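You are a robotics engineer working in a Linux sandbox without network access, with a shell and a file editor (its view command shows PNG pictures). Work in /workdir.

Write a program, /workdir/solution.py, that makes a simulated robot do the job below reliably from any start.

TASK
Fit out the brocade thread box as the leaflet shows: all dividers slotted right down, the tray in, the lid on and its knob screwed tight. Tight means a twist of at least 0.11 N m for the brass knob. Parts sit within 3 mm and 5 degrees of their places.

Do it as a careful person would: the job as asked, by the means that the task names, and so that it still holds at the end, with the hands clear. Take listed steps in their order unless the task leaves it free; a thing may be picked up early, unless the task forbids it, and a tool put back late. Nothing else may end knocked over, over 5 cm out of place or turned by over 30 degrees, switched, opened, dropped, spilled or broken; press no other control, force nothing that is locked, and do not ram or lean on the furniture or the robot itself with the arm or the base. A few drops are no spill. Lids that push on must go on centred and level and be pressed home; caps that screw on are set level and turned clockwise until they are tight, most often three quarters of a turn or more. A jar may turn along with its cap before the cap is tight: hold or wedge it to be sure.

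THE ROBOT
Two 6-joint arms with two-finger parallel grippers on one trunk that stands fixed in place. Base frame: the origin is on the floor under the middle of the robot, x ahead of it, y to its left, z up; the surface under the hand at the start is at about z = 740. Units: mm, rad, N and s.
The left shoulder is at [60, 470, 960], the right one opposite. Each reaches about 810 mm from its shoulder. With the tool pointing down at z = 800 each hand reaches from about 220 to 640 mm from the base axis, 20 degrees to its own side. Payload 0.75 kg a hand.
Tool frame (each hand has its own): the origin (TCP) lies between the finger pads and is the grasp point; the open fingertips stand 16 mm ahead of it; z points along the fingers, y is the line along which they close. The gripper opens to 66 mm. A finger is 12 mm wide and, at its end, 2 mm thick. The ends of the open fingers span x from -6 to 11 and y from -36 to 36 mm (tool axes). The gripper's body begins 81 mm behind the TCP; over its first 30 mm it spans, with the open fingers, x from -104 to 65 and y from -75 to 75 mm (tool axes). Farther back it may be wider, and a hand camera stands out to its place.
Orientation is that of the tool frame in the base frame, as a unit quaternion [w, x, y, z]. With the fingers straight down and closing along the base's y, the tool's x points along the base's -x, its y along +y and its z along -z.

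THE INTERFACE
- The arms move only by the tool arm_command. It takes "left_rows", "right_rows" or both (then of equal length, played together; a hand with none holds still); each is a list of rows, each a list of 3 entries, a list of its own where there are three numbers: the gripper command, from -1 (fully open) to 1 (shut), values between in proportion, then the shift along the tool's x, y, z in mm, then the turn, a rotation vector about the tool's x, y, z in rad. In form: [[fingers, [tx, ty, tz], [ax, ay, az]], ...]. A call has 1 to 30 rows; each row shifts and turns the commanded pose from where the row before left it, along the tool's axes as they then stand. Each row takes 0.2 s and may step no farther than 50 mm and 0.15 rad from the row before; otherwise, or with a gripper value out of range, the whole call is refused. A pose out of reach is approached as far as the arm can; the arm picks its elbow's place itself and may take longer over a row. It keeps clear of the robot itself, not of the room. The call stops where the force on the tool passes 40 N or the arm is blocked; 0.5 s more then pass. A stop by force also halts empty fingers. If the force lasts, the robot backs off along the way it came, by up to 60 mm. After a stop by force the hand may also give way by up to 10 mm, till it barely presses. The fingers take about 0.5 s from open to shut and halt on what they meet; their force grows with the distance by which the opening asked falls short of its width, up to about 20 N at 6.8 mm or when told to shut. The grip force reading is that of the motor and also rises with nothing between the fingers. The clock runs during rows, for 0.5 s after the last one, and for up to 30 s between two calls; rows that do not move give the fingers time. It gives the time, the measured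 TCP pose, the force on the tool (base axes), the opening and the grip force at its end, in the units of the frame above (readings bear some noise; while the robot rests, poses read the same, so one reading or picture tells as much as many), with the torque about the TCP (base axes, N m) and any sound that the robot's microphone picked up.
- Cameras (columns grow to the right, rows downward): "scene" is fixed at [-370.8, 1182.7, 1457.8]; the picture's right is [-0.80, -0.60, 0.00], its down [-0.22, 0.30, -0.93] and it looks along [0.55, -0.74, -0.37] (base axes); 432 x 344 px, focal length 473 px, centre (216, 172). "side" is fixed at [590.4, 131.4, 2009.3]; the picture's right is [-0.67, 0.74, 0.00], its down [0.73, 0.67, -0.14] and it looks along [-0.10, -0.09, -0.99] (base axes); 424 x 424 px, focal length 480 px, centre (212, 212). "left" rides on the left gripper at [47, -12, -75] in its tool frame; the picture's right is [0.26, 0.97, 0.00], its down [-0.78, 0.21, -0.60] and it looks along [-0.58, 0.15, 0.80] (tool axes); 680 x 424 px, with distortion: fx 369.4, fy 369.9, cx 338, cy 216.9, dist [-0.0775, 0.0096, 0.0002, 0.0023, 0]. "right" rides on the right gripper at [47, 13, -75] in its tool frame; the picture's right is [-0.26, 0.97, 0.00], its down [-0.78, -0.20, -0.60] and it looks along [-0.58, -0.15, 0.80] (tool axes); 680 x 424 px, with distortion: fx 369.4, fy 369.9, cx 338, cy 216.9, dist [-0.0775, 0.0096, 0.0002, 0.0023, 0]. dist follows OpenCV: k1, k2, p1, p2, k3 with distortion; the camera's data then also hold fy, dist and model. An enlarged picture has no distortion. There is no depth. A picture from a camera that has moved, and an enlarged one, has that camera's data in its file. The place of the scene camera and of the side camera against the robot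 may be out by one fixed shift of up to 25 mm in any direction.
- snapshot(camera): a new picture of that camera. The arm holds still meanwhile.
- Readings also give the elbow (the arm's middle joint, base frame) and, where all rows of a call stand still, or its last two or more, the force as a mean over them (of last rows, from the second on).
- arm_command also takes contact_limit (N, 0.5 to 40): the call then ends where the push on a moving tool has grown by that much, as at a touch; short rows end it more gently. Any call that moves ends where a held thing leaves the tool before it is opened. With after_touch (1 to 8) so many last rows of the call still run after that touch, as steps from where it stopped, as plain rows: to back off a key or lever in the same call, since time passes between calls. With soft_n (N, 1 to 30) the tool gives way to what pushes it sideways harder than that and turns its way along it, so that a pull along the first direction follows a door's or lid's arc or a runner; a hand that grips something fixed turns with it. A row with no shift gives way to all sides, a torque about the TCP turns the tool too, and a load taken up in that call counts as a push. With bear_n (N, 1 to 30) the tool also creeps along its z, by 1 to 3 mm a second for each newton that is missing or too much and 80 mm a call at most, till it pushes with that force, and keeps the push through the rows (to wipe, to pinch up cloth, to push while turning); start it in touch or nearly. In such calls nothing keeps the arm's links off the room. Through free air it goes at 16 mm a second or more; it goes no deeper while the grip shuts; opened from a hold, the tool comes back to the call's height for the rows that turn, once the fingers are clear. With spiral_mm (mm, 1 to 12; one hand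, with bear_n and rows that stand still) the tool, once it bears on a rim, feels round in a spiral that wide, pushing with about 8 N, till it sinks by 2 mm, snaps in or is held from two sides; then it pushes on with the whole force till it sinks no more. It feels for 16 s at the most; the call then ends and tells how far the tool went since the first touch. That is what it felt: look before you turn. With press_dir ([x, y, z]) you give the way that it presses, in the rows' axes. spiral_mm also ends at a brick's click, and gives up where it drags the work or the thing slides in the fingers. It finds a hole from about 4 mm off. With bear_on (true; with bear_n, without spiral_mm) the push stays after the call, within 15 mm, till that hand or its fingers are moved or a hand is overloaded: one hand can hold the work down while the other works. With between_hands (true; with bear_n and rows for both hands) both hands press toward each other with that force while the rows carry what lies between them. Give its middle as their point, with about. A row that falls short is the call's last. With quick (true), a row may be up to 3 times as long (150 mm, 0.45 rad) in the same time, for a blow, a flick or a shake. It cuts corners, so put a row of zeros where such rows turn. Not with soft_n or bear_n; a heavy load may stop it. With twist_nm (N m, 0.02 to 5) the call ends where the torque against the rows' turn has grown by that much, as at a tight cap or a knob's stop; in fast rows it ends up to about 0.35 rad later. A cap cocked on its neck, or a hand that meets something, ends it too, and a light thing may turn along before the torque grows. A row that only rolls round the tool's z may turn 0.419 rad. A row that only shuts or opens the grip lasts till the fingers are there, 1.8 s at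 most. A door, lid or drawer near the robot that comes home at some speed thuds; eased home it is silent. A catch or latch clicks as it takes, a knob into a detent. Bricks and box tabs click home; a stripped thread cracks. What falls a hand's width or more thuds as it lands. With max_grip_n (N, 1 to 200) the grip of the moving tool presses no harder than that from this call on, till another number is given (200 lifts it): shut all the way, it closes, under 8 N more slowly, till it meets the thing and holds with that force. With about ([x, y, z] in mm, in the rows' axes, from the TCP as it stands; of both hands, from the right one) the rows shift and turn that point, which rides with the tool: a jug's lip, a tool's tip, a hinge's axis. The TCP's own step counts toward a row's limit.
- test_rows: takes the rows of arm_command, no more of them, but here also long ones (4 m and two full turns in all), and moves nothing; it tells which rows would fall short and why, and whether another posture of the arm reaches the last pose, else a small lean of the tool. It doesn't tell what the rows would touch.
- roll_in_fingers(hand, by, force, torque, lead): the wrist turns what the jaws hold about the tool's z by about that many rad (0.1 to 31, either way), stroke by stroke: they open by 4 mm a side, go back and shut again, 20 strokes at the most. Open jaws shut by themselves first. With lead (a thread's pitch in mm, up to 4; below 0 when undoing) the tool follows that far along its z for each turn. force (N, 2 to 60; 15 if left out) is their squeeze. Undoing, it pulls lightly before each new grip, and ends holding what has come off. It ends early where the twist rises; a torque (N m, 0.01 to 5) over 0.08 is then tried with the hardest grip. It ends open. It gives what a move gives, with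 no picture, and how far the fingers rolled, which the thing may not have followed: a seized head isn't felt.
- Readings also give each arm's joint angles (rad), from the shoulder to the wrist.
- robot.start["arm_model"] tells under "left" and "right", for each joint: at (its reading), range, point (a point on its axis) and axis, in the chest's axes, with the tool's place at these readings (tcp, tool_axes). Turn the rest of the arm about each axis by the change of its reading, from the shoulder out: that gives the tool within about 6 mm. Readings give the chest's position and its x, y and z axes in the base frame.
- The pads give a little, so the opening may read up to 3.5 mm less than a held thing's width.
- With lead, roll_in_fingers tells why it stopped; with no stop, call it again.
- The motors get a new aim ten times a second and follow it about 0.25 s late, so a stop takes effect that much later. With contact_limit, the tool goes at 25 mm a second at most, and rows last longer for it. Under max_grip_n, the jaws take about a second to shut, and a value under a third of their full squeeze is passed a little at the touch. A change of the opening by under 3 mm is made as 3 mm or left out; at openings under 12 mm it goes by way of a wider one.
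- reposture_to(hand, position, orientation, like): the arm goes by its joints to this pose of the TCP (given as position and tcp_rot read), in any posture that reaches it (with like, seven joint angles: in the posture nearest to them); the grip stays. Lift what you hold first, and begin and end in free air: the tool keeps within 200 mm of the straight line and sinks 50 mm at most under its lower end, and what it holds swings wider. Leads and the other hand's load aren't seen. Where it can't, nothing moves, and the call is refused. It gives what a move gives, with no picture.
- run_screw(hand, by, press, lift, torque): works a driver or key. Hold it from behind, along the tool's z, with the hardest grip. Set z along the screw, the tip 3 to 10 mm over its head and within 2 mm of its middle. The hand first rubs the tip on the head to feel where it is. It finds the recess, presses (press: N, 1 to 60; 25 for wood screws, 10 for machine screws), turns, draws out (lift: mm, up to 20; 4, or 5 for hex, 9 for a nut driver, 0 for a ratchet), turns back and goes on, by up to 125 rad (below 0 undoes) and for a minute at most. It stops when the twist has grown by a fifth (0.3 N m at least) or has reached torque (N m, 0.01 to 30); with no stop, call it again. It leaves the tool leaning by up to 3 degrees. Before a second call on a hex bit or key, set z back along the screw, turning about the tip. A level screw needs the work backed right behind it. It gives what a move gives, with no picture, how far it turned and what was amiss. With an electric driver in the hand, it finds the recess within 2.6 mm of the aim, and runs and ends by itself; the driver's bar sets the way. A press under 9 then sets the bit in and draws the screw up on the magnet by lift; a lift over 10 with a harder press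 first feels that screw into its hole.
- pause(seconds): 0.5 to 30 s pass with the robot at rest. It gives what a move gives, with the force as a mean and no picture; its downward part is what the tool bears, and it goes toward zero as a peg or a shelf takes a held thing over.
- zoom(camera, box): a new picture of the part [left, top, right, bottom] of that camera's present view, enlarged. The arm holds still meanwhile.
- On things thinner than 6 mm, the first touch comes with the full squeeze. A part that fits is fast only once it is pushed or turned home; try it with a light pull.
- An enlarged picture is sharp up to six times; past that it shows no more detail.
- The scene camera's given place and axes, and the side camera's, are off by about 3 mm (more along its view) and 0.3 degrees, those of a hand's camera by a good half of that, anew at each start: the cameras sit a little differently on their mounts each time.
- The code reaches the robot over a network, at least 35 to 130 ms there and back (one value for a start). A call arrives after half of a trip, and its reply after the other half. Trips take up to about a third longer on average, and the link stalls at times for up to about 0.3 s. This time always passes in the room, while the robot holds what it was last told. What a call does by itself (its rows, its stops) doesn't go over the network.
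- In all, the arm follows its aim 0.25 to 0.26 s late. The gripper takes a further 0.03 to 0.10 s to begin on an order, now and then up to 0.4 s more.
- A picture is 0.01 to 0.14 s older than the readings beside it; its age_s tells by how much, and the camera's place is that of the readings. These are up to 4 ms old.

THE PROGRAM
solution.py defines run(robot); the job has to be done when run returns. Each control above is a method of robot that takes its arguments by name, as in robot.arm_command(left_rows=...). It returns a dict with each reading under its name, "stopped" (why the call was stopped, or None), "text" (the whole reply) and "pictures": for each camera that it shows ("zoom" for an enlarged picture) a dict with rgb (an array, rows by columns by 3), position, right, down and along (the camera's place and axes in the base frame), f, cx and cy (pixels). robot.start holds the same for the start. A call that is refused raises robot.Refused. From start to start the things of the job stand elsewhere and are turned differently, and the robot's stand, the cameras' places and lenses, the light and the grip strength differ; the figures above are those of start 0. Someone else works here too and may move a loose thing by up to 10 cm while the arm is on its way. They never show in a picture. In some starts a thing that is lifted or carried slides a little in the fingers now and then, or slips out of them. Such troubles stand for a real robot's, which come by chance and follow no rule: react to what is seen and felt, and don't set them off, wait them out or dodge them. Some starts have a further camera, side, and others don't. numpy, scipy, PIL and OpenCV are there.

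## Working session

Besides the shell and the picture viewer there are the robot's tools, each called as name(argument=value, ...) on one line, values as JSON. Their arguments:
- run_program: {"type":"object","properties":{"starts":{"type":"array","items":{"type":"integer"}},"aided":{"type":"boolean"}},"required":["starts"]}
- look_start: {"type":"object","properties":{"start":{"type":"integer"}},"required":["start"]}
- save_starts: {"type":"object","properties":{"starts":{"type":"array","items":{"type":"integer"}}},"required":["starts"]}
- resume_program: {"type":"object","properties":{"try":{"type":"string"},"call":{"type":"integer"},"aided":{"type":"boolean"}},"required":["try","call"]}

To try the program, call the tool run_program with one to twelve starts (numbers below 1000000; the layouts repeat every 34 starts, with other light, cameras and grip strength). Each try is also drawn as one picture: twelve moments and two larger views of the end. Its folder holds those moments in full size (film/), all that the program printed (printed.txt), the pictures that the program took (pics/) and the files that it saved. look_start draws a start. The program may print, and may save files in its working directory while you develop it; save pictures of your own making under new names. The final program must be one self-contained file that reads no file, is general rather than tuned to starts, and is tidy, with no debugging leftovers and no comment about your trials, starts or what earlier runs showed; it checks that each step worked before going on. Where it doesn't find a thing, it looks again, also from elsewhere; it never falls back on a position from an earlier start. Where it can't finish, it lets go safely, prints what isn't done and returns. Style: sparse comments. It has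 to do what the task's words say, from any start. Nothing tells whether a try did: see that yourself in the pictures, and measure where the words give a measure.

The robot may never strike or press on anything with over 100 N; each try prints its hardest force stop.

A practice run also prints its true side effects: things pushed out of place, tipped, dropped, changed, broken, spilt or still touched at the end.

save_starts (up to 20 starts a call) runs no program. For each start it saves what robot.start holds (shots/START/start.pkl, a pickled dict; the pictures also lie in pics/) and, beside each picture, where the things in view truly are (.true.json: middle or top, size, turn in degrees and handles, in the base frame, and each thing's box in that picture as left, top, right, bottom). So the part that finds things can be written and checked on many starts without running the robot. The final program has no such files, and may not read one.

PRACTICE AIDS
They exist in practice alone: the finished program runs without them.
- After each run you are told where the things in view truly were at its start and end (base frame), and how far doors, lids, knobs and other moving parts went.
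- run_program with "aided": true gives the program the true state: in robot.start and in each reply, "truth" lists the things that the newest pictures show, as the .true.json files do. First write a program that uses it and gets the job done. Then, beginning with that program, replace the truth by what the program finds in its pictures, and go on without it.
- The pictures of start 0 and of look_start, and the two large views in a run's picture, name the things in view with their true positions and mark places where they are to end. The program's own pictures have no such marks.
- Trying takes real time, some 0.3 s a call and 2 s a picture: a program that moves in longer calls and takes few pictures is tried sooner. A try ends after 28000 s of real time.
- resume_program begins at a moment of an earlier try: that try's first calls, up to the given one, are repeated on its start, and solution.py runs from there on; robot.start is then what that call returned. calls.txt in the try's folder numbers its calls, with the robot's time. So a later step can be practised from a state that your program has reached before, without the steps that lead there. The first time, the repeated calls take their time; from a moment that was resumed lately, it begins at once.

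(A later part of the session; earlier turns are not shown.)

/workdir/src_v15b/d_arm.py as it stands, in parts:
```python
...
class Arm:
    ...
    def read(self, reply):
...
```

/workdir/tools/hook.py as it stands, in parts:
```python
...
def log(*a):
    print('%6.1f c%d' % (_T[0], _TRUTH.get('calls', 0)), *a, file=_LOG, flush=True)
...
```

```bash
cd /workdir; for s in 210 211 212 213 214 215 216 219 220 221; do echo "== $s"; grep -E "DROP AT|DROPPED IS|LEANS|stroke True|tighten \[| EV |STOPPED|LEAN OF" runs/102_start$s/log.txt | cut -c1-170 | grep -v "LEAN OF"; done
```

```text
== 210
 744.5 c381 DROP AT (-90, -70) -15 [-93.3 -72.1 122.7] yaw -15.1 tilt 0.6
 769.3 c394 DROPPED IS [456.8 -97.4 788.7] yaw 60.0 tilt 44.6 False [([455.0, -103.0, 799.0], 44, 60.0)] [ 464.7 -102.   797.9]
1052.8 c541 LEANS lid [0, 0, 0] [0, 0, 0] [0, 0] [0] [0]
1148.8 c588 LEANS knob [0, 0, 0] [0, 0, 0] [0, 0] [0] [0]
1181.8 c604 EV true_up/wind/roll 1 w0 ([0, 0, 0], [2, 0, 0], -108.0) 0.01
1276.5 c659 LEANS caught [0, 0, 0] [0, 0, 0] [0, 0] [0] [0]
1418.0 c719 STOPPED arm_command stopped in row 27 (left hand): the torque grew by the amount asked; the commanded pose is now the measured one
1418.0 c719 stroke True 24.4 -0.12 [ 1.9 -1.8  1.2] [ 0.4 -0.6 20.9]
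1441.7 c737 EV screw_on/tighten/roll 1 w0 ([0, 0, 0], [1, 0, 0], -108.0) 0.22
1443.2 c739 tighten [-0.03, 0.03, 0.03] [0.12 0.14 0.15 0.14 0.19 0.21 0.22]
1489.6 c766 LEANS end [0, 0, 0] [0, 0, 0] [0, 0] [0] [0]
1521.2 c783 LEANS tidied [0, 0, 2] [0, 0, 0] [0, 0] [0] [0]
== 211
 995.8 c493 LEANS lid [0, 0, 0] [0, 0, 0] [0, 0] [0] [0]
1094.0 c540 LEANS knob [0, 0, 0] [0, 0, 0] [0, 0] [0] [0]
1127.0 c557 EV true_up/wind/roll 1 w0 ([0, 0, 0], [0, 0, 0], -115.0) 0.01
1268.6 c630 EV screw_on/start_thread/glide 28 w0 ([0, 0, 1], [0, 0, -3], -115.0) 0.03
1420.8 c715 EV screw_on/start_thread/glide 28 w0 ([0, 0, 1], [1, 1, -2], -116.0) 0.01
1453.9 c734 EV start_thread/true_up/glide 17 w0 ([0, 0, 1], [1, 0, -2], -116.0) 0.01
1526.6 c774 EV screw_on/start_thread/glide 13 w0 ([0, 0, 1], [0, 0, -3], -115.0) 0.03
1552.8 c793 LEANS caught [0, 0, 1] [0, 0, 0] [0, 0] [0] [0]
1583.6 c804 EV screw_on/screw_on/roll 28 w0 ([0, 0, 1], [1, 0, -2], -116.0) -0.04
1666.3 c833 EV screw_on/screw_on/roll 28 w0 ([0, 0, 1], [0, 0, -2], -116.0) 0.03
1711.6 c851 EV screw_on/clasp/grip 1 w0 ([0, 0, 0], [0, 0, -2], -116.0) -0.02
1746.0 c862 STOPPED arm_command stopped in row 27 (right hand): the torque grew by the amount asked; the commanded pose is now the measured one
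1746.0 c862 stroke True 24.6 -0.07 [1.3 2.4 0.9] [ 1.   3.1 22.6]
1767.7 c880 tighten [-0.02, 0.0, 0.02] [0.12 0.15 0.16 0.18 0.19 0.15 0.18]
1812.3 c906 LEANS end [0, 0, 0] [0, 0, 0] [0, 0] [0] [0]
1816.7 c908 LEANS tidied [0, 0, 0] [0, 0, 0] [0, 0] [0] [0]
== 212
 754.2 c384 DROP AT (-90, -70) -15 [-93.3 -69.4 119.7] yaw -14.8 tilt 0.4
 989.9 c465 DROPPED IS [ 429.5 -135.7  789.9] yaw 66.3 tilt 43.9 False [([442.0, -138.0, 799.0], 44, -113.0)] [ 437.8 -139.3  799.3]
1312.0 c626 LEANS lid [0, 0, 0] [0, 0, 0] [0, 0] [0] [0]
1423.5 c678 LEANS knob [0, 0, 0] [0, 0, 0] [0, 0] [0] [0]
1453.5 c694 EV true_up/wind/roll 1 w0 ([0, 0, 0], [0, 0, 0], -105.0) 0.02
1536.6 c744 LEANS caught [0, 0, 0] [0, 0, 0] [0, 0] [0] [0]
1584.4 c761 EV screw_on/screw_on/roll 28 w0 ([0, 0, 0], [1, 1, 1], -106.0) 0.03
1608.2 c770 EV screw_on/screw_on/roll 28 w0 ([0, 0, 0], [0, 1, 1], -106.0) 0.03
1670.3 c795 EV screw_on/clasp/grip 1 w0 ([0, 3, 0], [0, 0, 1], -106.0) -0.03
1707.3 c807 STOPPED arm_command stopped in row 26 (right hand): the torque grew by the amount asked; the commanded pose is now the measured one
1707.3 c807 stroke True 24.5 -0.11 [0.2 3.6 6.1] [ 0.1  1.9 18.5]
1730.6 c824 EV screw_on/tighten/roll 1 w0 ([0, 3, 0], [0, 0, 0], -106.0) 0.17
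1733.8 c828 tighten [0.0, 0.06, 0.0] [0.09 0.13 0.14 0.15 0.17 0.15 0.19 0.23]
1778.5 c854 LEANS end [0, 3, 0] [0, 0, 0] [0, 0] [0] [0]
1814.8 c872 LEANS tidied [0, 3, 0] [0, 0, 0] [0, 0] [0] [0]
== 213
 967.5 c467 STOPPED arm_command stopped in row 10 (left hand): the held thing left the tool; the commanded pose is now the measured one
1266.0 c614 LEANS lid [1, 0, 0] [0, 0, 0] [0, 0] [0] [0]
1361.7 c660 LEANS knob [1, 0, 3] [0, 0, 0] [0, 0] [0] [0]
1403.9 c679 EV true_up/wind/roll 1 w0 ([1, 0, 3], [0, -1, 0], -116.0) -0.02
1422.2 c687 EV true_up/let_go/grip 1 w37 ([0, 0, 3], [0, -1, 0], -116.0) -0.05
1502.6 c734 LEANS caught [0, 0, 3] [0, 0, 0] [0, 0] [0] [0]
1521.0 c742 EV screw_on/screw_on/roll 28 w0 ([0, 0, 3], [0, 0, 1], -117.0) 0.01
1545.1 c754 STOPPED arm_command stopped in row 3 (left hand): the torque grew by the amount asked; the commanded pose is now the measured one
1545.1 c754 EV screw_on/screw_on/roll 28 w0 ([0, 0, 3], [0, 0, 1], -113.0) -0.22
1545.1 c754 stroke True 23.8 -0.22 [-1.   2.1  0.1] [-0.5  1.4 18.3]
1583.1 c790 tighten [-0.02, 0.01, 0.0] [-0.04  0.04 -0.01  0.01  0.03  0.03 -0.02  0.    0.    0.01 -0.02 -0.02 -0.02 -0.01 -0.01  0.01  0.02 -0.02 -0.02 -0.02 -0.01  0.0
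1647.5 c815 EV screw_on/screw_on/roll 28 w0 ([0, 0, 3], [0, -1, 0], -113.0) 0.01
1671.1 c823 EV screw_on/screw_on/roll 28 w0 ([0, 0, 3], [-1, -1, 0], -113.0) 0.03
1740.6 c851 STOPPED arm_command stopped in row 20 (left hand): the torque grew by the amount asked; the commanded pose is now the measured one
1740.6 c851 stroke True 24.4 -0.13 [0.1 0.3 1.3] [ 1.2 -0.7 21.6]
1759.3 c868 tighten [0.01, 0.0, -0.01] [0.12 0.16 0.15 0.17 0.2  0.19 0.22]
1806.9 c895 LEANS end [0, 0, 3] [0, 0, 0] [0, 0] [0] [0]
1812.4 c897 LEANS tidied [0, 0, 3] [0, 0, 0] [0, 0] [0] [0]
== 214
 979.2 c502 LEANS lid [0, 0, 4] [1, 0, 1] [0, 0] [0] [0]
1186.3 c607 LEANS knob [2, 0, 0] [0, 0, 0] [0, 0] [0] [0]
1218.2 c623 EV true_up/wind/roll 1 w0 ([2, 0, 0], [0, 0, 0], -116.0) 0.03
1296.0 c665 EV screw_on/start_thread/glide 28 w0 ([2, 0, 0], [0, 0, -1], -116.0) 0.02
1302.1 c670 EV start_thread/tug/glide 15 w0 ([2, 0, 0], [0, -1, -1], -116.0) 0.0
1308.2 c676 LEANS caught [2, 0, 0] [0, 0, 0] [0, 0] [0] [0]
1405.6 c718 EV screw_on/clasp/roll 1 w0 ([2, 0, 0], [-1, -1, -1], -116.0) 0.0
1416.2 c719 EV screw_on/screw_on/roll 28 w0 ([1, 0, 0], [-1, -1, -1], -116.0) 0.02
1470.6 c740 STOPPED arm_command stopped in row 25 (right hand): the torque grew by the amount asked; the commanded pose is now the measured one
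1470.6 c740 EV screw_on/screw_on/roll 28 w0 ([1, 0, 0], [0, -1, -1], -116.0) -0.09
1470.6 c740 stroke True 24.3 -0.09 [-4.  -3.8 -0.1] [ 0.3  0.7 21.5]
1496.5 c762 tighten [0.0, 0.01, -0.01] [0.1  0.1  0.09 0.17 0.2  0.2  0.21 0.12 0.17 0.14]
1540.8 c788 LEANS end [1, 0, 0] [0, 0, 0] [0, 0] [0] [0]
1546.1 c790 LEANS tidied [1, 0, 0] [0, 0, 0] [0, 0] [0] [0]
== 215
1049.9 c520 LEANS lid [0, 1, 0] [1, 1, 1] [0, 0] [0] [0]
1155.8 c570 LEANS knob [0, 0, 0] [1, 1, 1] [0, 0] [0] [0]
1197.1 c589 EV true_up/wind/roll 1 w0 ([0, 0, 0], [0, 0, 0], -113.0) 0.0
1289.1 c642 LEANS caught [0, 0, 0] [1, 1, 0] [0, 0] [0] [0]
1457.3 c709 STOPPED arm_command stopped in row 27 (left hand): the torque grew by the amount asked; the commanded pose is now the measured one
1457.3 c709 stroke True 24.8 -0.09 [ 2. -2.  1.] [ 0.7 -1.7 23.2]
1482.9 c728 EV screw_on/tighten/roll 1 w0 ([0, 0, 0], [1, 1, 1], -114.0) 0.26
1482.9 c728 tighten [0.03, 0.01, 0.0] [0.19 0.17 0.19 0.16 0.19 0.24]
1533.1 c756 LEANS end [0, 0, 0] [0, 0, 0] [0, 0] [0] [0]
1538.7 c758 LEANS tidied [0, 0, 0] [0, 0, 0] [0, 0] [0] [0]
== 216
 789.5 c399 DROP AT (0, -90) 0 [ -1.7 -93.9 121.1] yaw -0.8 tilt 0.5
 815.0 c412 DROPPED IS [460.4 -32.8 791. ] yaw 66.9 tilt 46.2 False [([470.0, -34.0, 800.0], 46, 67.0)] [469.1 -36.5 800. ]
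1113.5 c564 LEANS lid [0, 0, 0] [0, 0, 0] [0, 0] [0] [0]
1214.4 c613 LEANS knob [0, 0, 0] [0, 0, 0] [0, 0] [0] [0]
1252.3 c631 EV true_up/wind/roll 1 w0 ([0, 0, 0], [0, 0, 0], -112.0) 0.0
1344.1 c685 LEANS caught [0, 0, 0] [0, 0, 0] [0, 0] [0] [0]
1505.2 c750 STOPPED arm_command stopped in row 28 (left hand): the torque grew by the amount asked; the commanded pose is now the measured one
1505.2 c750 stroke True 24.6 -0.02 [ 2.  -1.6  1.9] [ 0.6 -0.7 21.9]
1525.1 c768 tighten [0.03, 0.05, 0.04] [0.09 0.17 0.15 0.15 0.15 0.22 0.15]
1571.0 c795 LEANS end [0, 0, 0] [0, 0, 0] [0, 0] [0] [0]
1606.9 c813 LEANS tidied [0, 0, 0] [0, 0, 0] [0, 0] [0] [0]
== 219
1072.4 c531 LEANS lid [0, 0, 0] [0, 0, 0] [0, 0] [0] [0]
1177.2 c580 LEANS knob [0, 0, 0] [0, 0, 0] [0, 0] [0] [0]
1213.0 c597 EV true_up/wind/roll 1 w0 ([0, 0, 0], [0, 0, 0], -92.0) -0.01
1316.7 c654 LEANS caught [0, 0, 0] [0, 0, 0] [0, 0] [0] [0]
1419.2 c692 EV screw_on/screw_on/roll 28 w0 ([0, 0, 0], [0, 0, -1], -92.0) 0.03
1466.0 c708 EV screw_on/screw_on/roll 28 w0 ([0, 0, 0], [0, 0, 0], -93.0) 0.03
1486.3 c717 STOPPED arm_command stopped in row 28 (left hand): the torque grew by the amount asked; the commanded pose is now the measured one
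1486.3 c717 stroke True 25.0 0.02 [-1.5  2.8  0. ] [ 2.2 -2.  23.2]
1509.8 c735 tighten [-0.03, 0.03, 0.0] [0.14 0.14 0.15 0.15 0.18 0.29]
1511.2 c736 EV tighten/unclasp/roll 1 w37 ([0, 0, 0], [0, 0, -1], -93.0) 0.0
1558.2 c762 LEANS end [0, 0, 0] [0, 0, 0] [0, 0] [0] [0]
1599.6 c782 LEANS tidied [0, 0, 0] [0, 0, 0] [0, 0] [0] [0]
== 220
1137.0 c571 LEANS lid [0, 0, 0] [0, 0, 0] [0, 0] [0] [0]
1244.5 c622 LEANS knob [0, 0, 0] [0, 0, 0] [0, 0] [0] [0]
1277.0 c638 EV true_up/wind/roll 1 w0 ([0, 0, 0], [-1, -1, 0], -106.0) -0.02
1353.1 c679 EV screw_on/start_thread/glide 13 w0 ([0, 0, 0], [-1, -1, 2], -106.0) -0.03
1366.9 c687 EV start_thread/tug/glide 15 w0 ([0, 0, 0], [-2, -1, 2], -106.0) 0.02
1373.1 c693 LEANS caught [0, 0, 0] [0, 0, 0] [0, 0] [0] [0]
1391.1 c701 EV screw_on/screw_on/roll 28 w0 ([0, 0, 0], [-1, 0, 3], -107.0) 0.08
1524.8 c754 STOPPED arm_command stopped in row 27 (left hand): the torque grew by the amount asked; the commanded pose is now the measured one
1524.8 c754 stroke True 24.8 -0.1 [ 1.8 -1.4  1.2] [ 1.4 -1.4 22.8]
1557.5 c780 tighten [0.01, 0.01, -0.04] [0.13 0.13 0.11 0.05 0.02 0.09 0.15 0.14 0.16 0.17 0.21 0.21]
1558.3 c781 EV tighten/unclasp/roll 1 w37 ([0, 0, 0], [-1, 0, 2], -107.0) 0.0
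1601.8 c806 LEANS end [0, 0, 0] [0, 0, 0] [0, 0] [0] [0]
1641.3 c825 LEANS tidied [0, 0, 0] [0, 0, 0] [0, 0] [0] [0]
== 221
 810.7 c397 DROP AT (-90, -70) -15 [-94.1 -71.5 121.4] yaw -15.4 tilt 0.4
 857.8 c419 DROPPED IS [452.5 -82.7 792.3] yaw 53.4 tilt 50.1 False [([458.0, -90.0, 802.0], 50, -127.0)] [460.5 -88.6 800.7]
1176.5 c575 LEANS lid [0, 0, 0] [0, 0, 0] [0, 0] [0] [0]
1274.6 c622 LEANS knob [0, 0, 5] [0, 0, 0] [0, 0] [0] [0]
1309.7 c639 EV true_up/wind/roll 1 w0 ([0, 0, 5], [0, -1, 2], -109.0) 0.01
1578.8 c786 LEANS caught [0, 0, 5] [0, 0, 0] [0, 0] [0] [0]
1711.0 c836 EV screw_on/screw_on/roll 28 w0 ([0, 0, 5], [0, -1, 3], -110.0) 0.01
1759.7 c855 STOPPED arm_command stopped in row 26 (left hand): the torque grew by the amount asked; the commanded pose is now the measured one
1759.7 c855 stroke True 24.6 -0.13 [ 2.5 -2.2  2.7] [ 2.  -0.7 22. ]
1783.7 c874 tighten [0.02, 0.0, 0.0] [0.09 0.15 0.15 0.17 0.14 0.16 0.25]
1829.9 c901 LEANS end [0, 0, 5] [0, 0, 0] [0, 0] [0] [0]
1869.7 c920 LEANS tidied [0, 0, 5] [0, 0, 0] [0, 0] [0] [0]
```

```bash
cd /workdir && for s in 217 218; do echo "== $s"; grep -A400 "DROP AT" runs/102_start$s/log.txt | grep -v "fit v" | cut -c1-200 | head -50; done
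```

```text
== 217
 755.5 c391 DROP AT (0, -90) 0 [-16.  -86.3 122.9] yaw -0.4 tilt 0.5
 759.3 c394 LOST let go on purpose
 767.6 c398 DROPPED? 77 [496.8  -3.5 785.4] yaw 72.1 tilt 43.6
 787.4 c405 DROPPED IS [496.3  -3.4 787.6] yaw 72.4 tilt 44.2 False [([509.0, -6.0, 799.0], 44, -108.0)] [505.   -6.1 797. ]
 787.4 c405 Traceback (most recent call last):
  File "solution.py", line 2469, in run
    job.work()
    ~~~~~~~~^^
  File "solution.py", line 2424, in work
    self.fit_all()
    ~~~~~~~~~~~~^^
  File "solution.py", line 2440, in fit_all
    self.retry(part, lambda: self.fit_part(part))
    ~~~~~~~~~~^^^^^^^^^^^^^^^^^^^^^^^^^^^^^^^^^^^
  File "solution.py", line 2200, in retry
    if lost and self.recover(part) or attempt():
                                      ~~~~~~~^^
  File "solution.py", line 2440, in <lambda>
    self.retry(part, lambda: self.fit_part(part))
                             ~~~~~~~~~~~~~^^^^^^
  File "solution.py", line 2321, in fit_part
    return not self.set_aside(part, [self.box])
               ~~~~~~~~~~~~~~^^^^^^^^^^^^^^^^^^
  File "solution.py", line 2193, in set_aside
    raise Trouble(f'the {part.kind} is out of reach')
<run_path>.Trouble: the tray is out of reach

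 802.2 c412    settle 0 [ 1.4 -2.9  1.3] [-0.6 -0.7 -0.1] [ 0.5 -0.1  0.5]
 804.8 c413    settle 1 [ 0.7 -0.7  0.6] [-0.2 -0.2  0. ] [ 0.1  0.4 -0.6]
 808.2 c414    settle 0 [ 0.9 -0.8  0.4] [-0.1  0.  -0.2] [ 1.4 -0.4 -2.2]
 809.1 c415 pinched rack 11.7 [-0.8 -0.4 -0.4] [-0.   0.   0.3] [ 1.3 -1.5 -0.5]
 817.8 c419 dragged [601.1 311.9 741.7] yaw -89.4 tilt 1.0 aim [603.6 301.6 744.9] yaw -89.7 tilt 0.0 11.7 [-4.4  3.8 -2.6]
 824.4 c424 LEANS tidied [0, 0, 0] [1, 1, 2] [0, 0] [44] [0]
== 218
 849.4 c443 DROP AT (-70, -90) 10 [-78.3 -83.1 122.4] yaw 9.5 tilt 0.8
 852.8 c446 LOST let go on purpose
 861.1 c450 DROPPED? 93 None
 876.5 c454 DROPPED? 94 None
 888.3 c457 DROPPED? 95 None
 899.7 c460 DROPPED? 96 None
 913.2 c464 DROPPED? 97 None
 924.8 c467 DROPPED? 98 None
 936.8 c470 DROPPED? 99 None
 949.3 c473 DROPPED? 100 None
 966.1 c477 DROPPED? 101 None
 976.9 c480 DROPPED? 102 None
 988.6 c483 DROPPED? 103 None
1002.3 c487 DROPPED? 104 None
1014.4 c490 DROPPED? 105 None
1026.0 c493 DROPPED? 106 None
```

View /workdir/runs/102_start218/film.png

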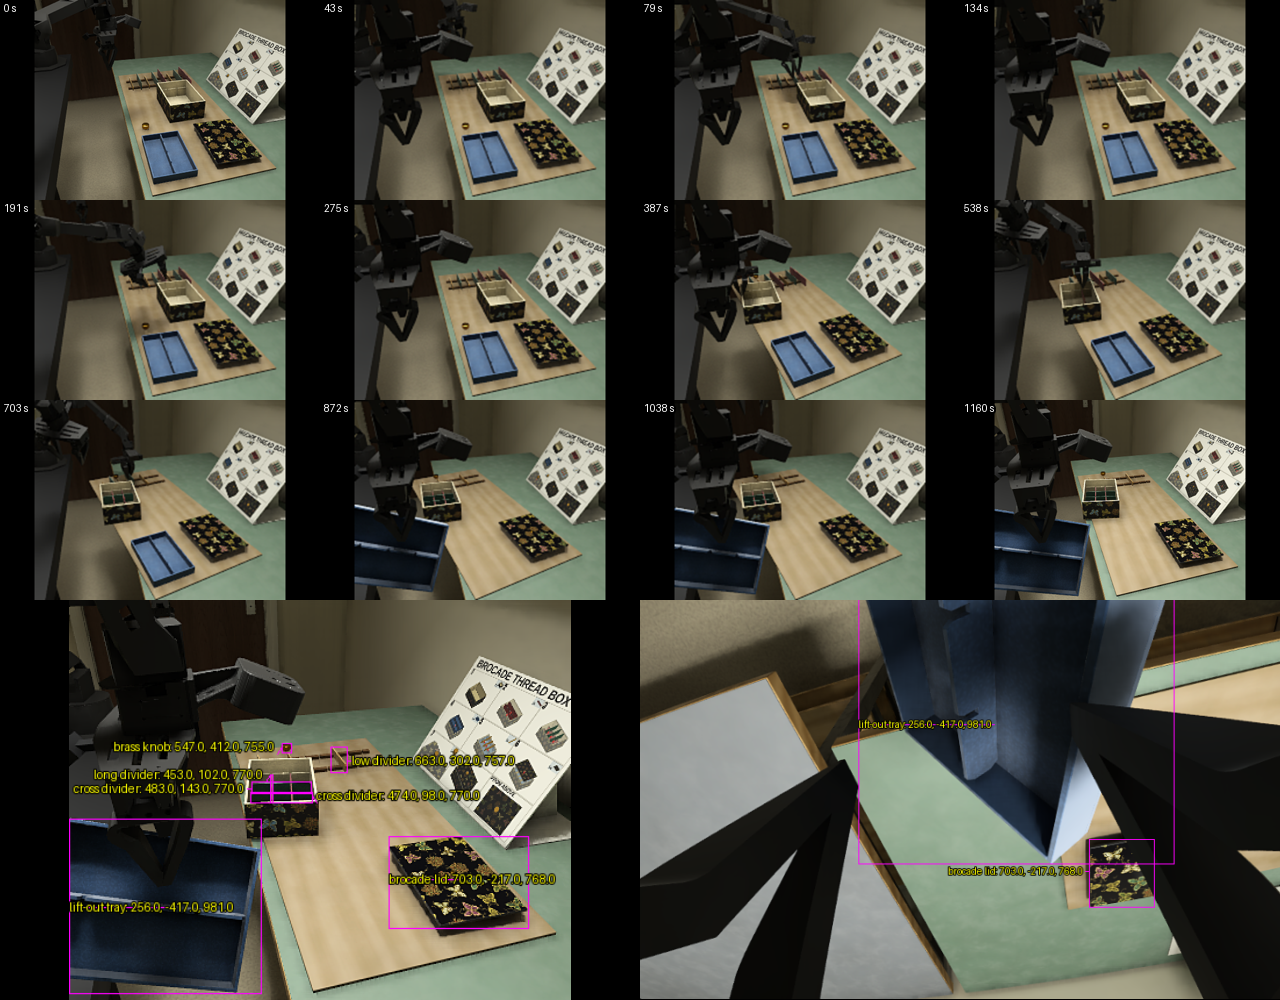

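```bash
cd /workdir && python3 - <<'E'
import re,glob,ast
for f in sorted(glob.glob('/workdir/runs/*/log.txt')):
    L=open(f).read().split('\n')
    a=[k for k,l in enumerate(L) if 'LEANS lid' in l]; b=[k for k,l in enumerate(L) if 'LEANS knob' in l]
    if not a or not b or int(f.split('/')[-2][:3])<65: continue
    a,b=a[0],b[0]; S=L[a:b]
    g=lambda l:l.split('LEANS')[1].split('] [')[0].split('[')[1]
    lo=[l.split(']')[-1].strip() for l in S if 'LEAN OF' in l]
    bx=[re.search(r'true \[(.*?)\] \S+ (\S+)',l) for l in S if re.search(r'fit v\d+ box',l) and 'true [' in l]
    bx=[(m.group(1),m.group(2)) for m in bx]
    n=sum(' down ' in l for l in S)
    print(f.split('/')[-2],g(L[a]),'->',g(L[b]),'| n',n,'seen',lo[-3:],len(lo)//3,bx[:1],bx[-1:])
E
grep -A70 "LEANS lid" runs/102_start221/log.txt | grep -v settle | cut -c1-190 | head -40
```

```text
065_start164 0, 1, 0 -> 0, 0, 0 | n 1 seen [] 0 [('337.0, 35.0', '-89.0')] [('336.0, 34.0', '-90.0')]
065_start165 0, 0, 0 -> 0, 0, 0 | n 1 seen [] 0 [('318.0, -43.0', '-110.0')] [('317.0, -44.0', '-110.0')]
065_start166 1, 1, 0 -> 1, 1, 0 | n 1 seen [] 0 [('354.0, 12.0', '-109.0')] [('353.0, 11.0', '-109.0')]
065_start167 1, 0, 0 -> 0, 0, 0 | n 1 seen [] 0 [('342.0, 22.0', '-97.0')] [('342.0, 22.0', '-98.0')]
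065_start168 0, 0, 0 -> 0, 0, 0 | n 1 seen [] 0 [('406.0, 38.0', '-106.0')] [('406.0, 37.0', '-106.0')]
065_start169 0, 0, 0 -> 0, 0, 0 | n 1 seen [] 0 [('346.0, 19.0', '-114.0')] [('345.0, 17.0', '-114.0')]
065_start170 0, 0, 1 -> 0, 0, 1 | n 1 seen [] 0 [('350.0, -13.0', '-110.0')] [('349.0, -14.0', '-110.0')]
065_start171 0, 1, 0 -> 0, 1, 0 | n 1 seen [] 0 [('393.0, 49.0', '-106.0')] [('392.0, 47.0', '-106.0')]
065_start172 1, 0, 0 -> 1, 0, 0 | n 1 seen [] 0 [('421.0, 46.0', '-104.0')] [('420.0, 45.0', '-104.0')]
065_start173 0, 0, 1 -> 0, 0, 1 | n 1 seen [] 0 [('347.0, -11.0', '-110.0')] [('347.0, -11.0', '-110.0')]
065_start174 0, 0, 0 -> 0, 0, 0 | n 1 seen [] 0 [('376.0, 19.0', '-91.0')] [('375.0, 19.0', '-91.0')]
065_start175 0, 0, 0 -> 0, 0, 0 | n 1 seen [] 0 [('388.0, 75.0', '-95.0')] [('387.0, 73.0', '-95.0')]
079_start177 0, 0, 0 -> 0, 0, 0 | n 1 seen [] 0 [('339.0, -1.0', '-116.0')] [('338.0, -1.0', '-116.0')]
079_start178 0, 3, 6 -> 0, 3, 5 | n 1 seen [] 0 [('352.0, 4.0', '-106.0')] [('352.0, 4.0', '-106.0')]
079_start179 0, 0, 0 -> 0, 0, 0 | n 1 seen [] 0 [('349.0, -7.0', '-116.0')] [('348.0, -7.0', '-117.0')]
079_start180 0, 0, 0 -> 0, 0, 0 | n 1 seen [] 0 [('345.0, 4.0', '-116.0')] [('344.0, 2.0', '-116.0')]
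079_start181 1, 1, 0 -> 1, 1, 0 | n 1 seen [] 0 [('381.0, 20.0', '-113.0')] [('380.0, 20.0', '-113.0')]
079_start182 0, 0, 0 -> 0, 0, 0 | n 1 seen [] 0 [('368.0, 14.0', '-113.0')] [('367.0, 14.0', '-113.0')]
079_start184 1, 0, 1 -> 0, 0, 0 | n 1 seen [] 0 [('382.0, 86.0', '-89.0')] [('381.0, 86.0', '-89.0')]
079_start185 0, 0, 0 -> 0, 0, 0 | n 1 seen [] 0 [('400.0, 58.0', '-92.0')] [('398.0, 55.0', '-92.0')]
079_start186 0, 0, 0 -> 0, 0, 0 | n 1 seen [] 0 [('391.0, 38.0', '-108.0')] [('391.0, 38.0', '-108.0')]
079_start187 0, 0, 0 -> 0, 0, 0 | n 1 seen [] 0 [('391.0, 36.0', '-109.0')] [('390.0, 35.0', '-109.0')]
080_start176 1, 0, 0 -> 1, 0, 0 | n 1 seen [] 0 [('362.0, 15.0', '-106.0')] [('362.0, 14.0', '-107.0')]
080_start183 0, 0, 2 -> 0, 0, 2 | n 1 seen [] 0 [('398.0, 38.0', '-107.0')] [('396.0, 37.0', '-107.0')]
080_start188 0, 1, 0 -> 0, 0, 0 | n 1 seen [] 0 [('364.0, 34.0', '-99.0')] [('363.0, 34.0', '-99.0')]
080_start190 0, 1, 0 -> 0, 1, 0 | n 1 seen [] 0 [('403.0, 60.0', '-109.0')] [('402.0, 59.0', '-109.0')]
080_start191 1, 0, 0 -> 0, 0, 0 | n 1 seen [] 0 [('367.0, 9.0', '-106.0')] [('366.0, 8.0', '-106.0')]
080_start192 1, 0, 0 -> 1, 0, 0 | n 1 seen [] 0 [('365.0, 11.0', '-105.0')] [('364.0, 10.0', '-105.0')]
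080_start193 0, 0, 0 -> 0, 0, 0 | n 1 seen [] 0 [('336.0, -4.0', '-115.0')] [('335.0, -5.0', '-115.0')]
080_start194 0, 0, 0 -> 0, 0, 0 | n 1 seen [] 0 [('351.0, -4.0', '-112.0')] [('350.0, -6.0', '-112.0')]
080_start195 0, 0, 2 -> 0, 0, 2 | n 1 seen [] 0 [('409.0, 42.0', '-90.0')] [('407.0, 40.0', '-90.0')]
080_start196 0, 0, 0 -> 0, 0, 0 | n 1 seen [] 0 [('380.0, 43.0', '-109.0')] [('379.0, 41.0', '-109.0')]
080_start197 0, 0, 0 -> 0, 0, 0 | n 1 seen [] 0 [('342.0, 16.0', '-113.0')] [('342.0, 16.0', '-113.0')]
101_start201 2, 0, 3 -> 2, 0, 0 | n 1 seen ['1.1', '1.1', '1.2'] 2 [('353.0, -5.0', '-113.0')] [('352.0, -7.0', '-114.0')]
101_start206 0, 0, 0 -> 0, 0, 0 | n 1 seen ['1.3', '1.3', '1.0'] 1 [('421.0, 46.0', '-108.0')] [('420.0, 45.0', '-108.0')]
101_start208 2, 0, 4 -> 0, 1, 0 | n 1 seen ['0.5', '1.6', '0.1'] 2 [('361.0, 7.0', '-111.0')] [('361.0, 7.0', '-111.0')]
101_start209 0, 0, 0 -> 0, 0, 0 | n 1 seen ['1.3', '1.0', '0.8'] 1 [('390.0, 85.0', '-94.0')] [('389.0, 83.0', '-94.0')]
102_start210 0, 0, 0 -> 0, 0, 0 | n 1 seen ['1.4', '1.1', '0.9'] 1 [('373.0, 30.0', '-108.0')] [('373.0, 29.0', '-108.0')]
102_start211 0, 0, 0 -> 0, 0, 0 | n 1 seen ['0.6', '0.6', '0.9'] 1 [('336.0, 2.0', '-115.0')] [('336.0, 1.0', '-115.0')]
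102_start212 0, 0, 0 -> 0, 0, 0 | n 1 seen ['1.6', '1.2', '1.0'] 1 [('357.0, -1.0', '-105.0')] [('357.0, -2.0', '-105.0')]
102_start213 1, 0, 0 -> 1, 0, 3 | n 1 seen ['1.1', '0.9', '0.3'] 1 [('355.0, -8.0', '-116.0')] [('354.0, -9.0', '-116.0')]
102_start214 0, 0, 4 -> 2, 0, 0 | n 1 seen ['0.9', '0.8', '0.9'] 4 [('354.0, -9.0', '-116.0')] [('355.0, -8.0', '-116.0')]
102_start215 0, 1, 0 -> 0, 0, 0 | n 1 seen ['0.8', '0.1', '0.6'] 1 [('382.0, 19.0', '-113.0')] [('382.0, 19.0', '-113.0')]
102_start216 0, 0, 0 -> 0, 0, 0 | n 1 seen ['0.7', '0.7', '0.2'] 1 [('364.0, 14.0', '-112.0')] [('363.0, 15.0', '-112.0')]
102_start219 0, 0, 0 -> 0, 0, 0 | n 1 seen ['0.8', '0.7', '0.7'] 1 [('406.0, 65.0', '-92.0')] [('405.0, 63.0', '-92.0')]
102_start220 0, 0, 0 -> 0, 0, 0 | n 1 seen ['1.4', '0.9', '0.9'] 1 [('382.0, 33.0', '-106.0')] [('382.0, 33.0', '-106.0')]
102_start221 0, 0, 0 -> 0, 0, 5 | n 1 seen ['1.5', '1.2', '0.7'] 1 [('385.0, 39.0', '-109.0')] [('384.0, 38.0', '-109.0')]
1176.5 c575 LEANS lid [0, 0, 0] [0, 0, 0] [0, 0] [0] [0]
1183.3 c578   fit v101 box 0.96/313/315 [387.   40.1 744.4] yaw 70.6 tilt 0.2 step [ 0.  -0.1 -0.2] [-0.  0. -0.] true [385.0, 39.0] 746.0 -109.0 0
1183.3 c578   fit v101 tray 0.60/257/368 [388.5  41.1 788.6] yaw 70.7 tilt 0.1 step [ 0.7 -1.1 -0.1] [ 0.1 -0.1  0.3] true [386.0, 40.0] 790.0 -109.0 0
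1183.3 c578   fit v101 low 0.93/101/101 [404.4  85.7 791.6] yaw 161.2 tilt 1.5 step [-0.3 -0.3 -0. ] [-1.5 -0.   0.5] true [401.0, 84.0] 793.0 -19.0 0
1183.3 c578 LEAN OF [404.  85. 792.] 1.5
1185.0 c580   fit v102 box 0.96/315/315 [387.   40.1 744.5] yaw 70.6 tilt 0.2 step [0.  0.  0.1] [-0. -0. -0.] true [385.0, 39.0] 746.0 -109.0 0
1185.0 c580   fit v102 tray 0.58/232/338 [388.6  41.3 788.4] yaw 70.7 tilt 0.1 step [ 0.2 -0.1 -0.3] [ 0. -0.  0.] true [386.0, 40.0] 790.0 -109.0 0
1185.0 c580   fit v102 low 0.94/101/101 [389.   41.9 791.8] yaw 159.8 tilt 1.2 step [-0.2 -0.7  0.4] [-1.2 -0.  -0.9] true [386.0, 40.0] 793.0 -20.0 0
1185.0 c580 LEAN OF [389.  41. 791.] 1.2
1186.7 c582   fit v103 box 0.96/314/315 [387.   40.1 744.5] yaw 70.6 tilt 0.2 step [ 0.  0. -0.] [-0. -0.  0.] true [385.0, 39.0] 746.0 -109.0 0
1186.7 c582   fit v103 tray 0.58/229/338 [388.8  41.4 788.3] yaw 70.7 tilt 0.1 step [ 0.2 -0.1 -0.2] [-0. -0.  0.] true [386.0, 40.0] 790.0 -109.0 0
1186.7 c582   fit v103 low 0.94/99/99 [373.4  -2.8 791.3] yaw -19.4 tilt 0.7 step [0.1 0.1 0. ] [ 0.7  0.  -0.1] true [370.0, -5.0] 793.0 161.0 0
1186.7 c582 LEAN OF [373.  -3. 791.] 0.7
1186.7 c582 ===== lid right cost 16.4 lean 27
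1197.1 c587   fit v104 lid 0.72/83/125 [ 628.7 -151.1  757.8] yaw 93.7 tilt 0.1 step [-7.  -5.2  1.1] [-0.1 -0.   0.7] true [627.0, -152.0] 758.0 -86.0 0
1201.4 c590   fit v105 lid 0.86/55/58 [ 628.8 -151.7  757.8] yaw 93.8 tilt 0.0 step [-0.8  0.6  1. ] [-0.   0.   0.1] true [627.0, -152.0] 758.0 -86.0 0
1216.8 c596 at grasp [-0.8  0.5 -1.1] [ 0.  -0.2 -0. ]
1217.9 c597 shut 4.6 [-1.4 -1.5 -0.4]
1220.5 c598 lift 4.6 [6.3 1.  6.4] [-0.2  0.9 -0. ] [ 1.2 -0.1 -2.6]
1229.3 c603   fit v106 box 0.90/227/232 [387.8  40.  745.1] yaw 70.6 tilt 0.1 step [ 0.1 -0.8  0.6] [-0.1 -0.2 -0. ] true [385.0, 39.0] 746.0 -109.0 0
1229.3 c603   fit v106 lid 0.75/59/85 [388.4  38.  916.8] yaw 70.5 tilt 1.2 step [-0.5 -0.2  1.5] [-0.7 -0.6 -0.1] true [385.0, 38.0] 915.0 -110.0 1
1236.4 c605 down [ 8.9 -4.8 11.4] [-4.2 -4.1 -0.1] [-0.7  1.2  0.4] 4.6
1239.5 c606 rub [-2.4 -0.4  0.5] [-4.8 -3.6 -0. ] [4.7 8.7 2.5] 4.6
1242.5 c607 rub [-1.2 -0.   0.7] [-4.7 -3.6 -0.1] [-2.8 -7.2  3. ] 4.6
1245.5 c608 rub [ 0.1 -0.2  0.7] [-4.7 -3.6 -0.1] [-4.5 -7.4  1.6] 4.6
1261.0 c616   fit v107 box 0.48/58/88 [386.4  38.9 744.1] yaw 70.3 tilt 0.4 step [-1.4  1.  -1. ] [-0.1 -0.3 -0.3] true [384.0, 38.0] 746.0 -109.0 0
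1261.0 c616   fit v107 box 0.48/58/87 [386.3  39.  744.2] yaw 70.3 tilt 0.4 step [-1.4  1.  -0.9] [-0.1 -0.3 -0.3] true [384.0, 38.0] 746.0 -109.0 0
1261.0 c616   fit v107 lid 0.60/52/115 [386.9  39.4 817.1] yaw 70.3 tilt 0.4 step [-0.8  0.6 -0.1] [ 0.4 -0.  -0.3] true [383.0, 39.0] 818.0 -109.0 0
1274.6 c621   fit v108 box 0.48/167/271 [387.9  38.4 749.3] yaw 70.0 tilt 0.5 step [-1.4 -0.7  4.2] [-0.3 -0.3 -0.6] true [384.0, 38.0] 746.0 -109.0 0
1274.6 c621   fit v108 box 0.65/25/34 [388.7  38.9 747.7] yaw 69.5 tilt 0.4 step [-0.7 -1.2  2.6] [-0.1 -0.3 -1.1] true [384.0, 38.0] 746.0 -109.0 0
1274.6 c621   fit v108 lid 0.57/86/140 [386.7  40.7 817.2] yaw 70.5 tilt 0.2 step [0.4 1.2 0.1] [ 0.2  0.1 -0.1] true [383.0, 39.0] 818.0 -109.0 0
1274.6 c621 LID? [0.6 0.6] [387.7  39.9 745.1] yaw 70.6 tilt 0.0 [387.7  39.9 745.1] yaw 70.6 tilt 0.0
1274.6 c621 CHECKPOINT 621 knob
1274.6 c622 LEANS knob [0, 0, 5] [0, 0, 0] [0, 0] [0] [0]
1274.6 c622 ===== knob left cost 0.7 lean 0
1284.1 c626 knob check 109 knob 0.98 [364.  239.8 744.7] yaw 89.9 tilt 0.0 [-0.7  1.4  0. ] [0. 0. 0.]
1288.0 c629 knob check 110 knob 0.98 [364.1 240.  744.7] yaw 89.9 tilt 0.0 [ 0.2 -0.1  0. ] [0. 0. 0.]
1300.8 c634 at grasp [ 0.6 -1.  -0.6] [ 0.2 -0.2 -0.1]
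1301.9 c635 shut 24.6 [ 1.   0.  -0.3]
1304.5 c636 lift 24.6 [ 0.7 -0.   0.1] [ 0.1  0.1 -0. ] [ 0.6  0.  -1.5]
```

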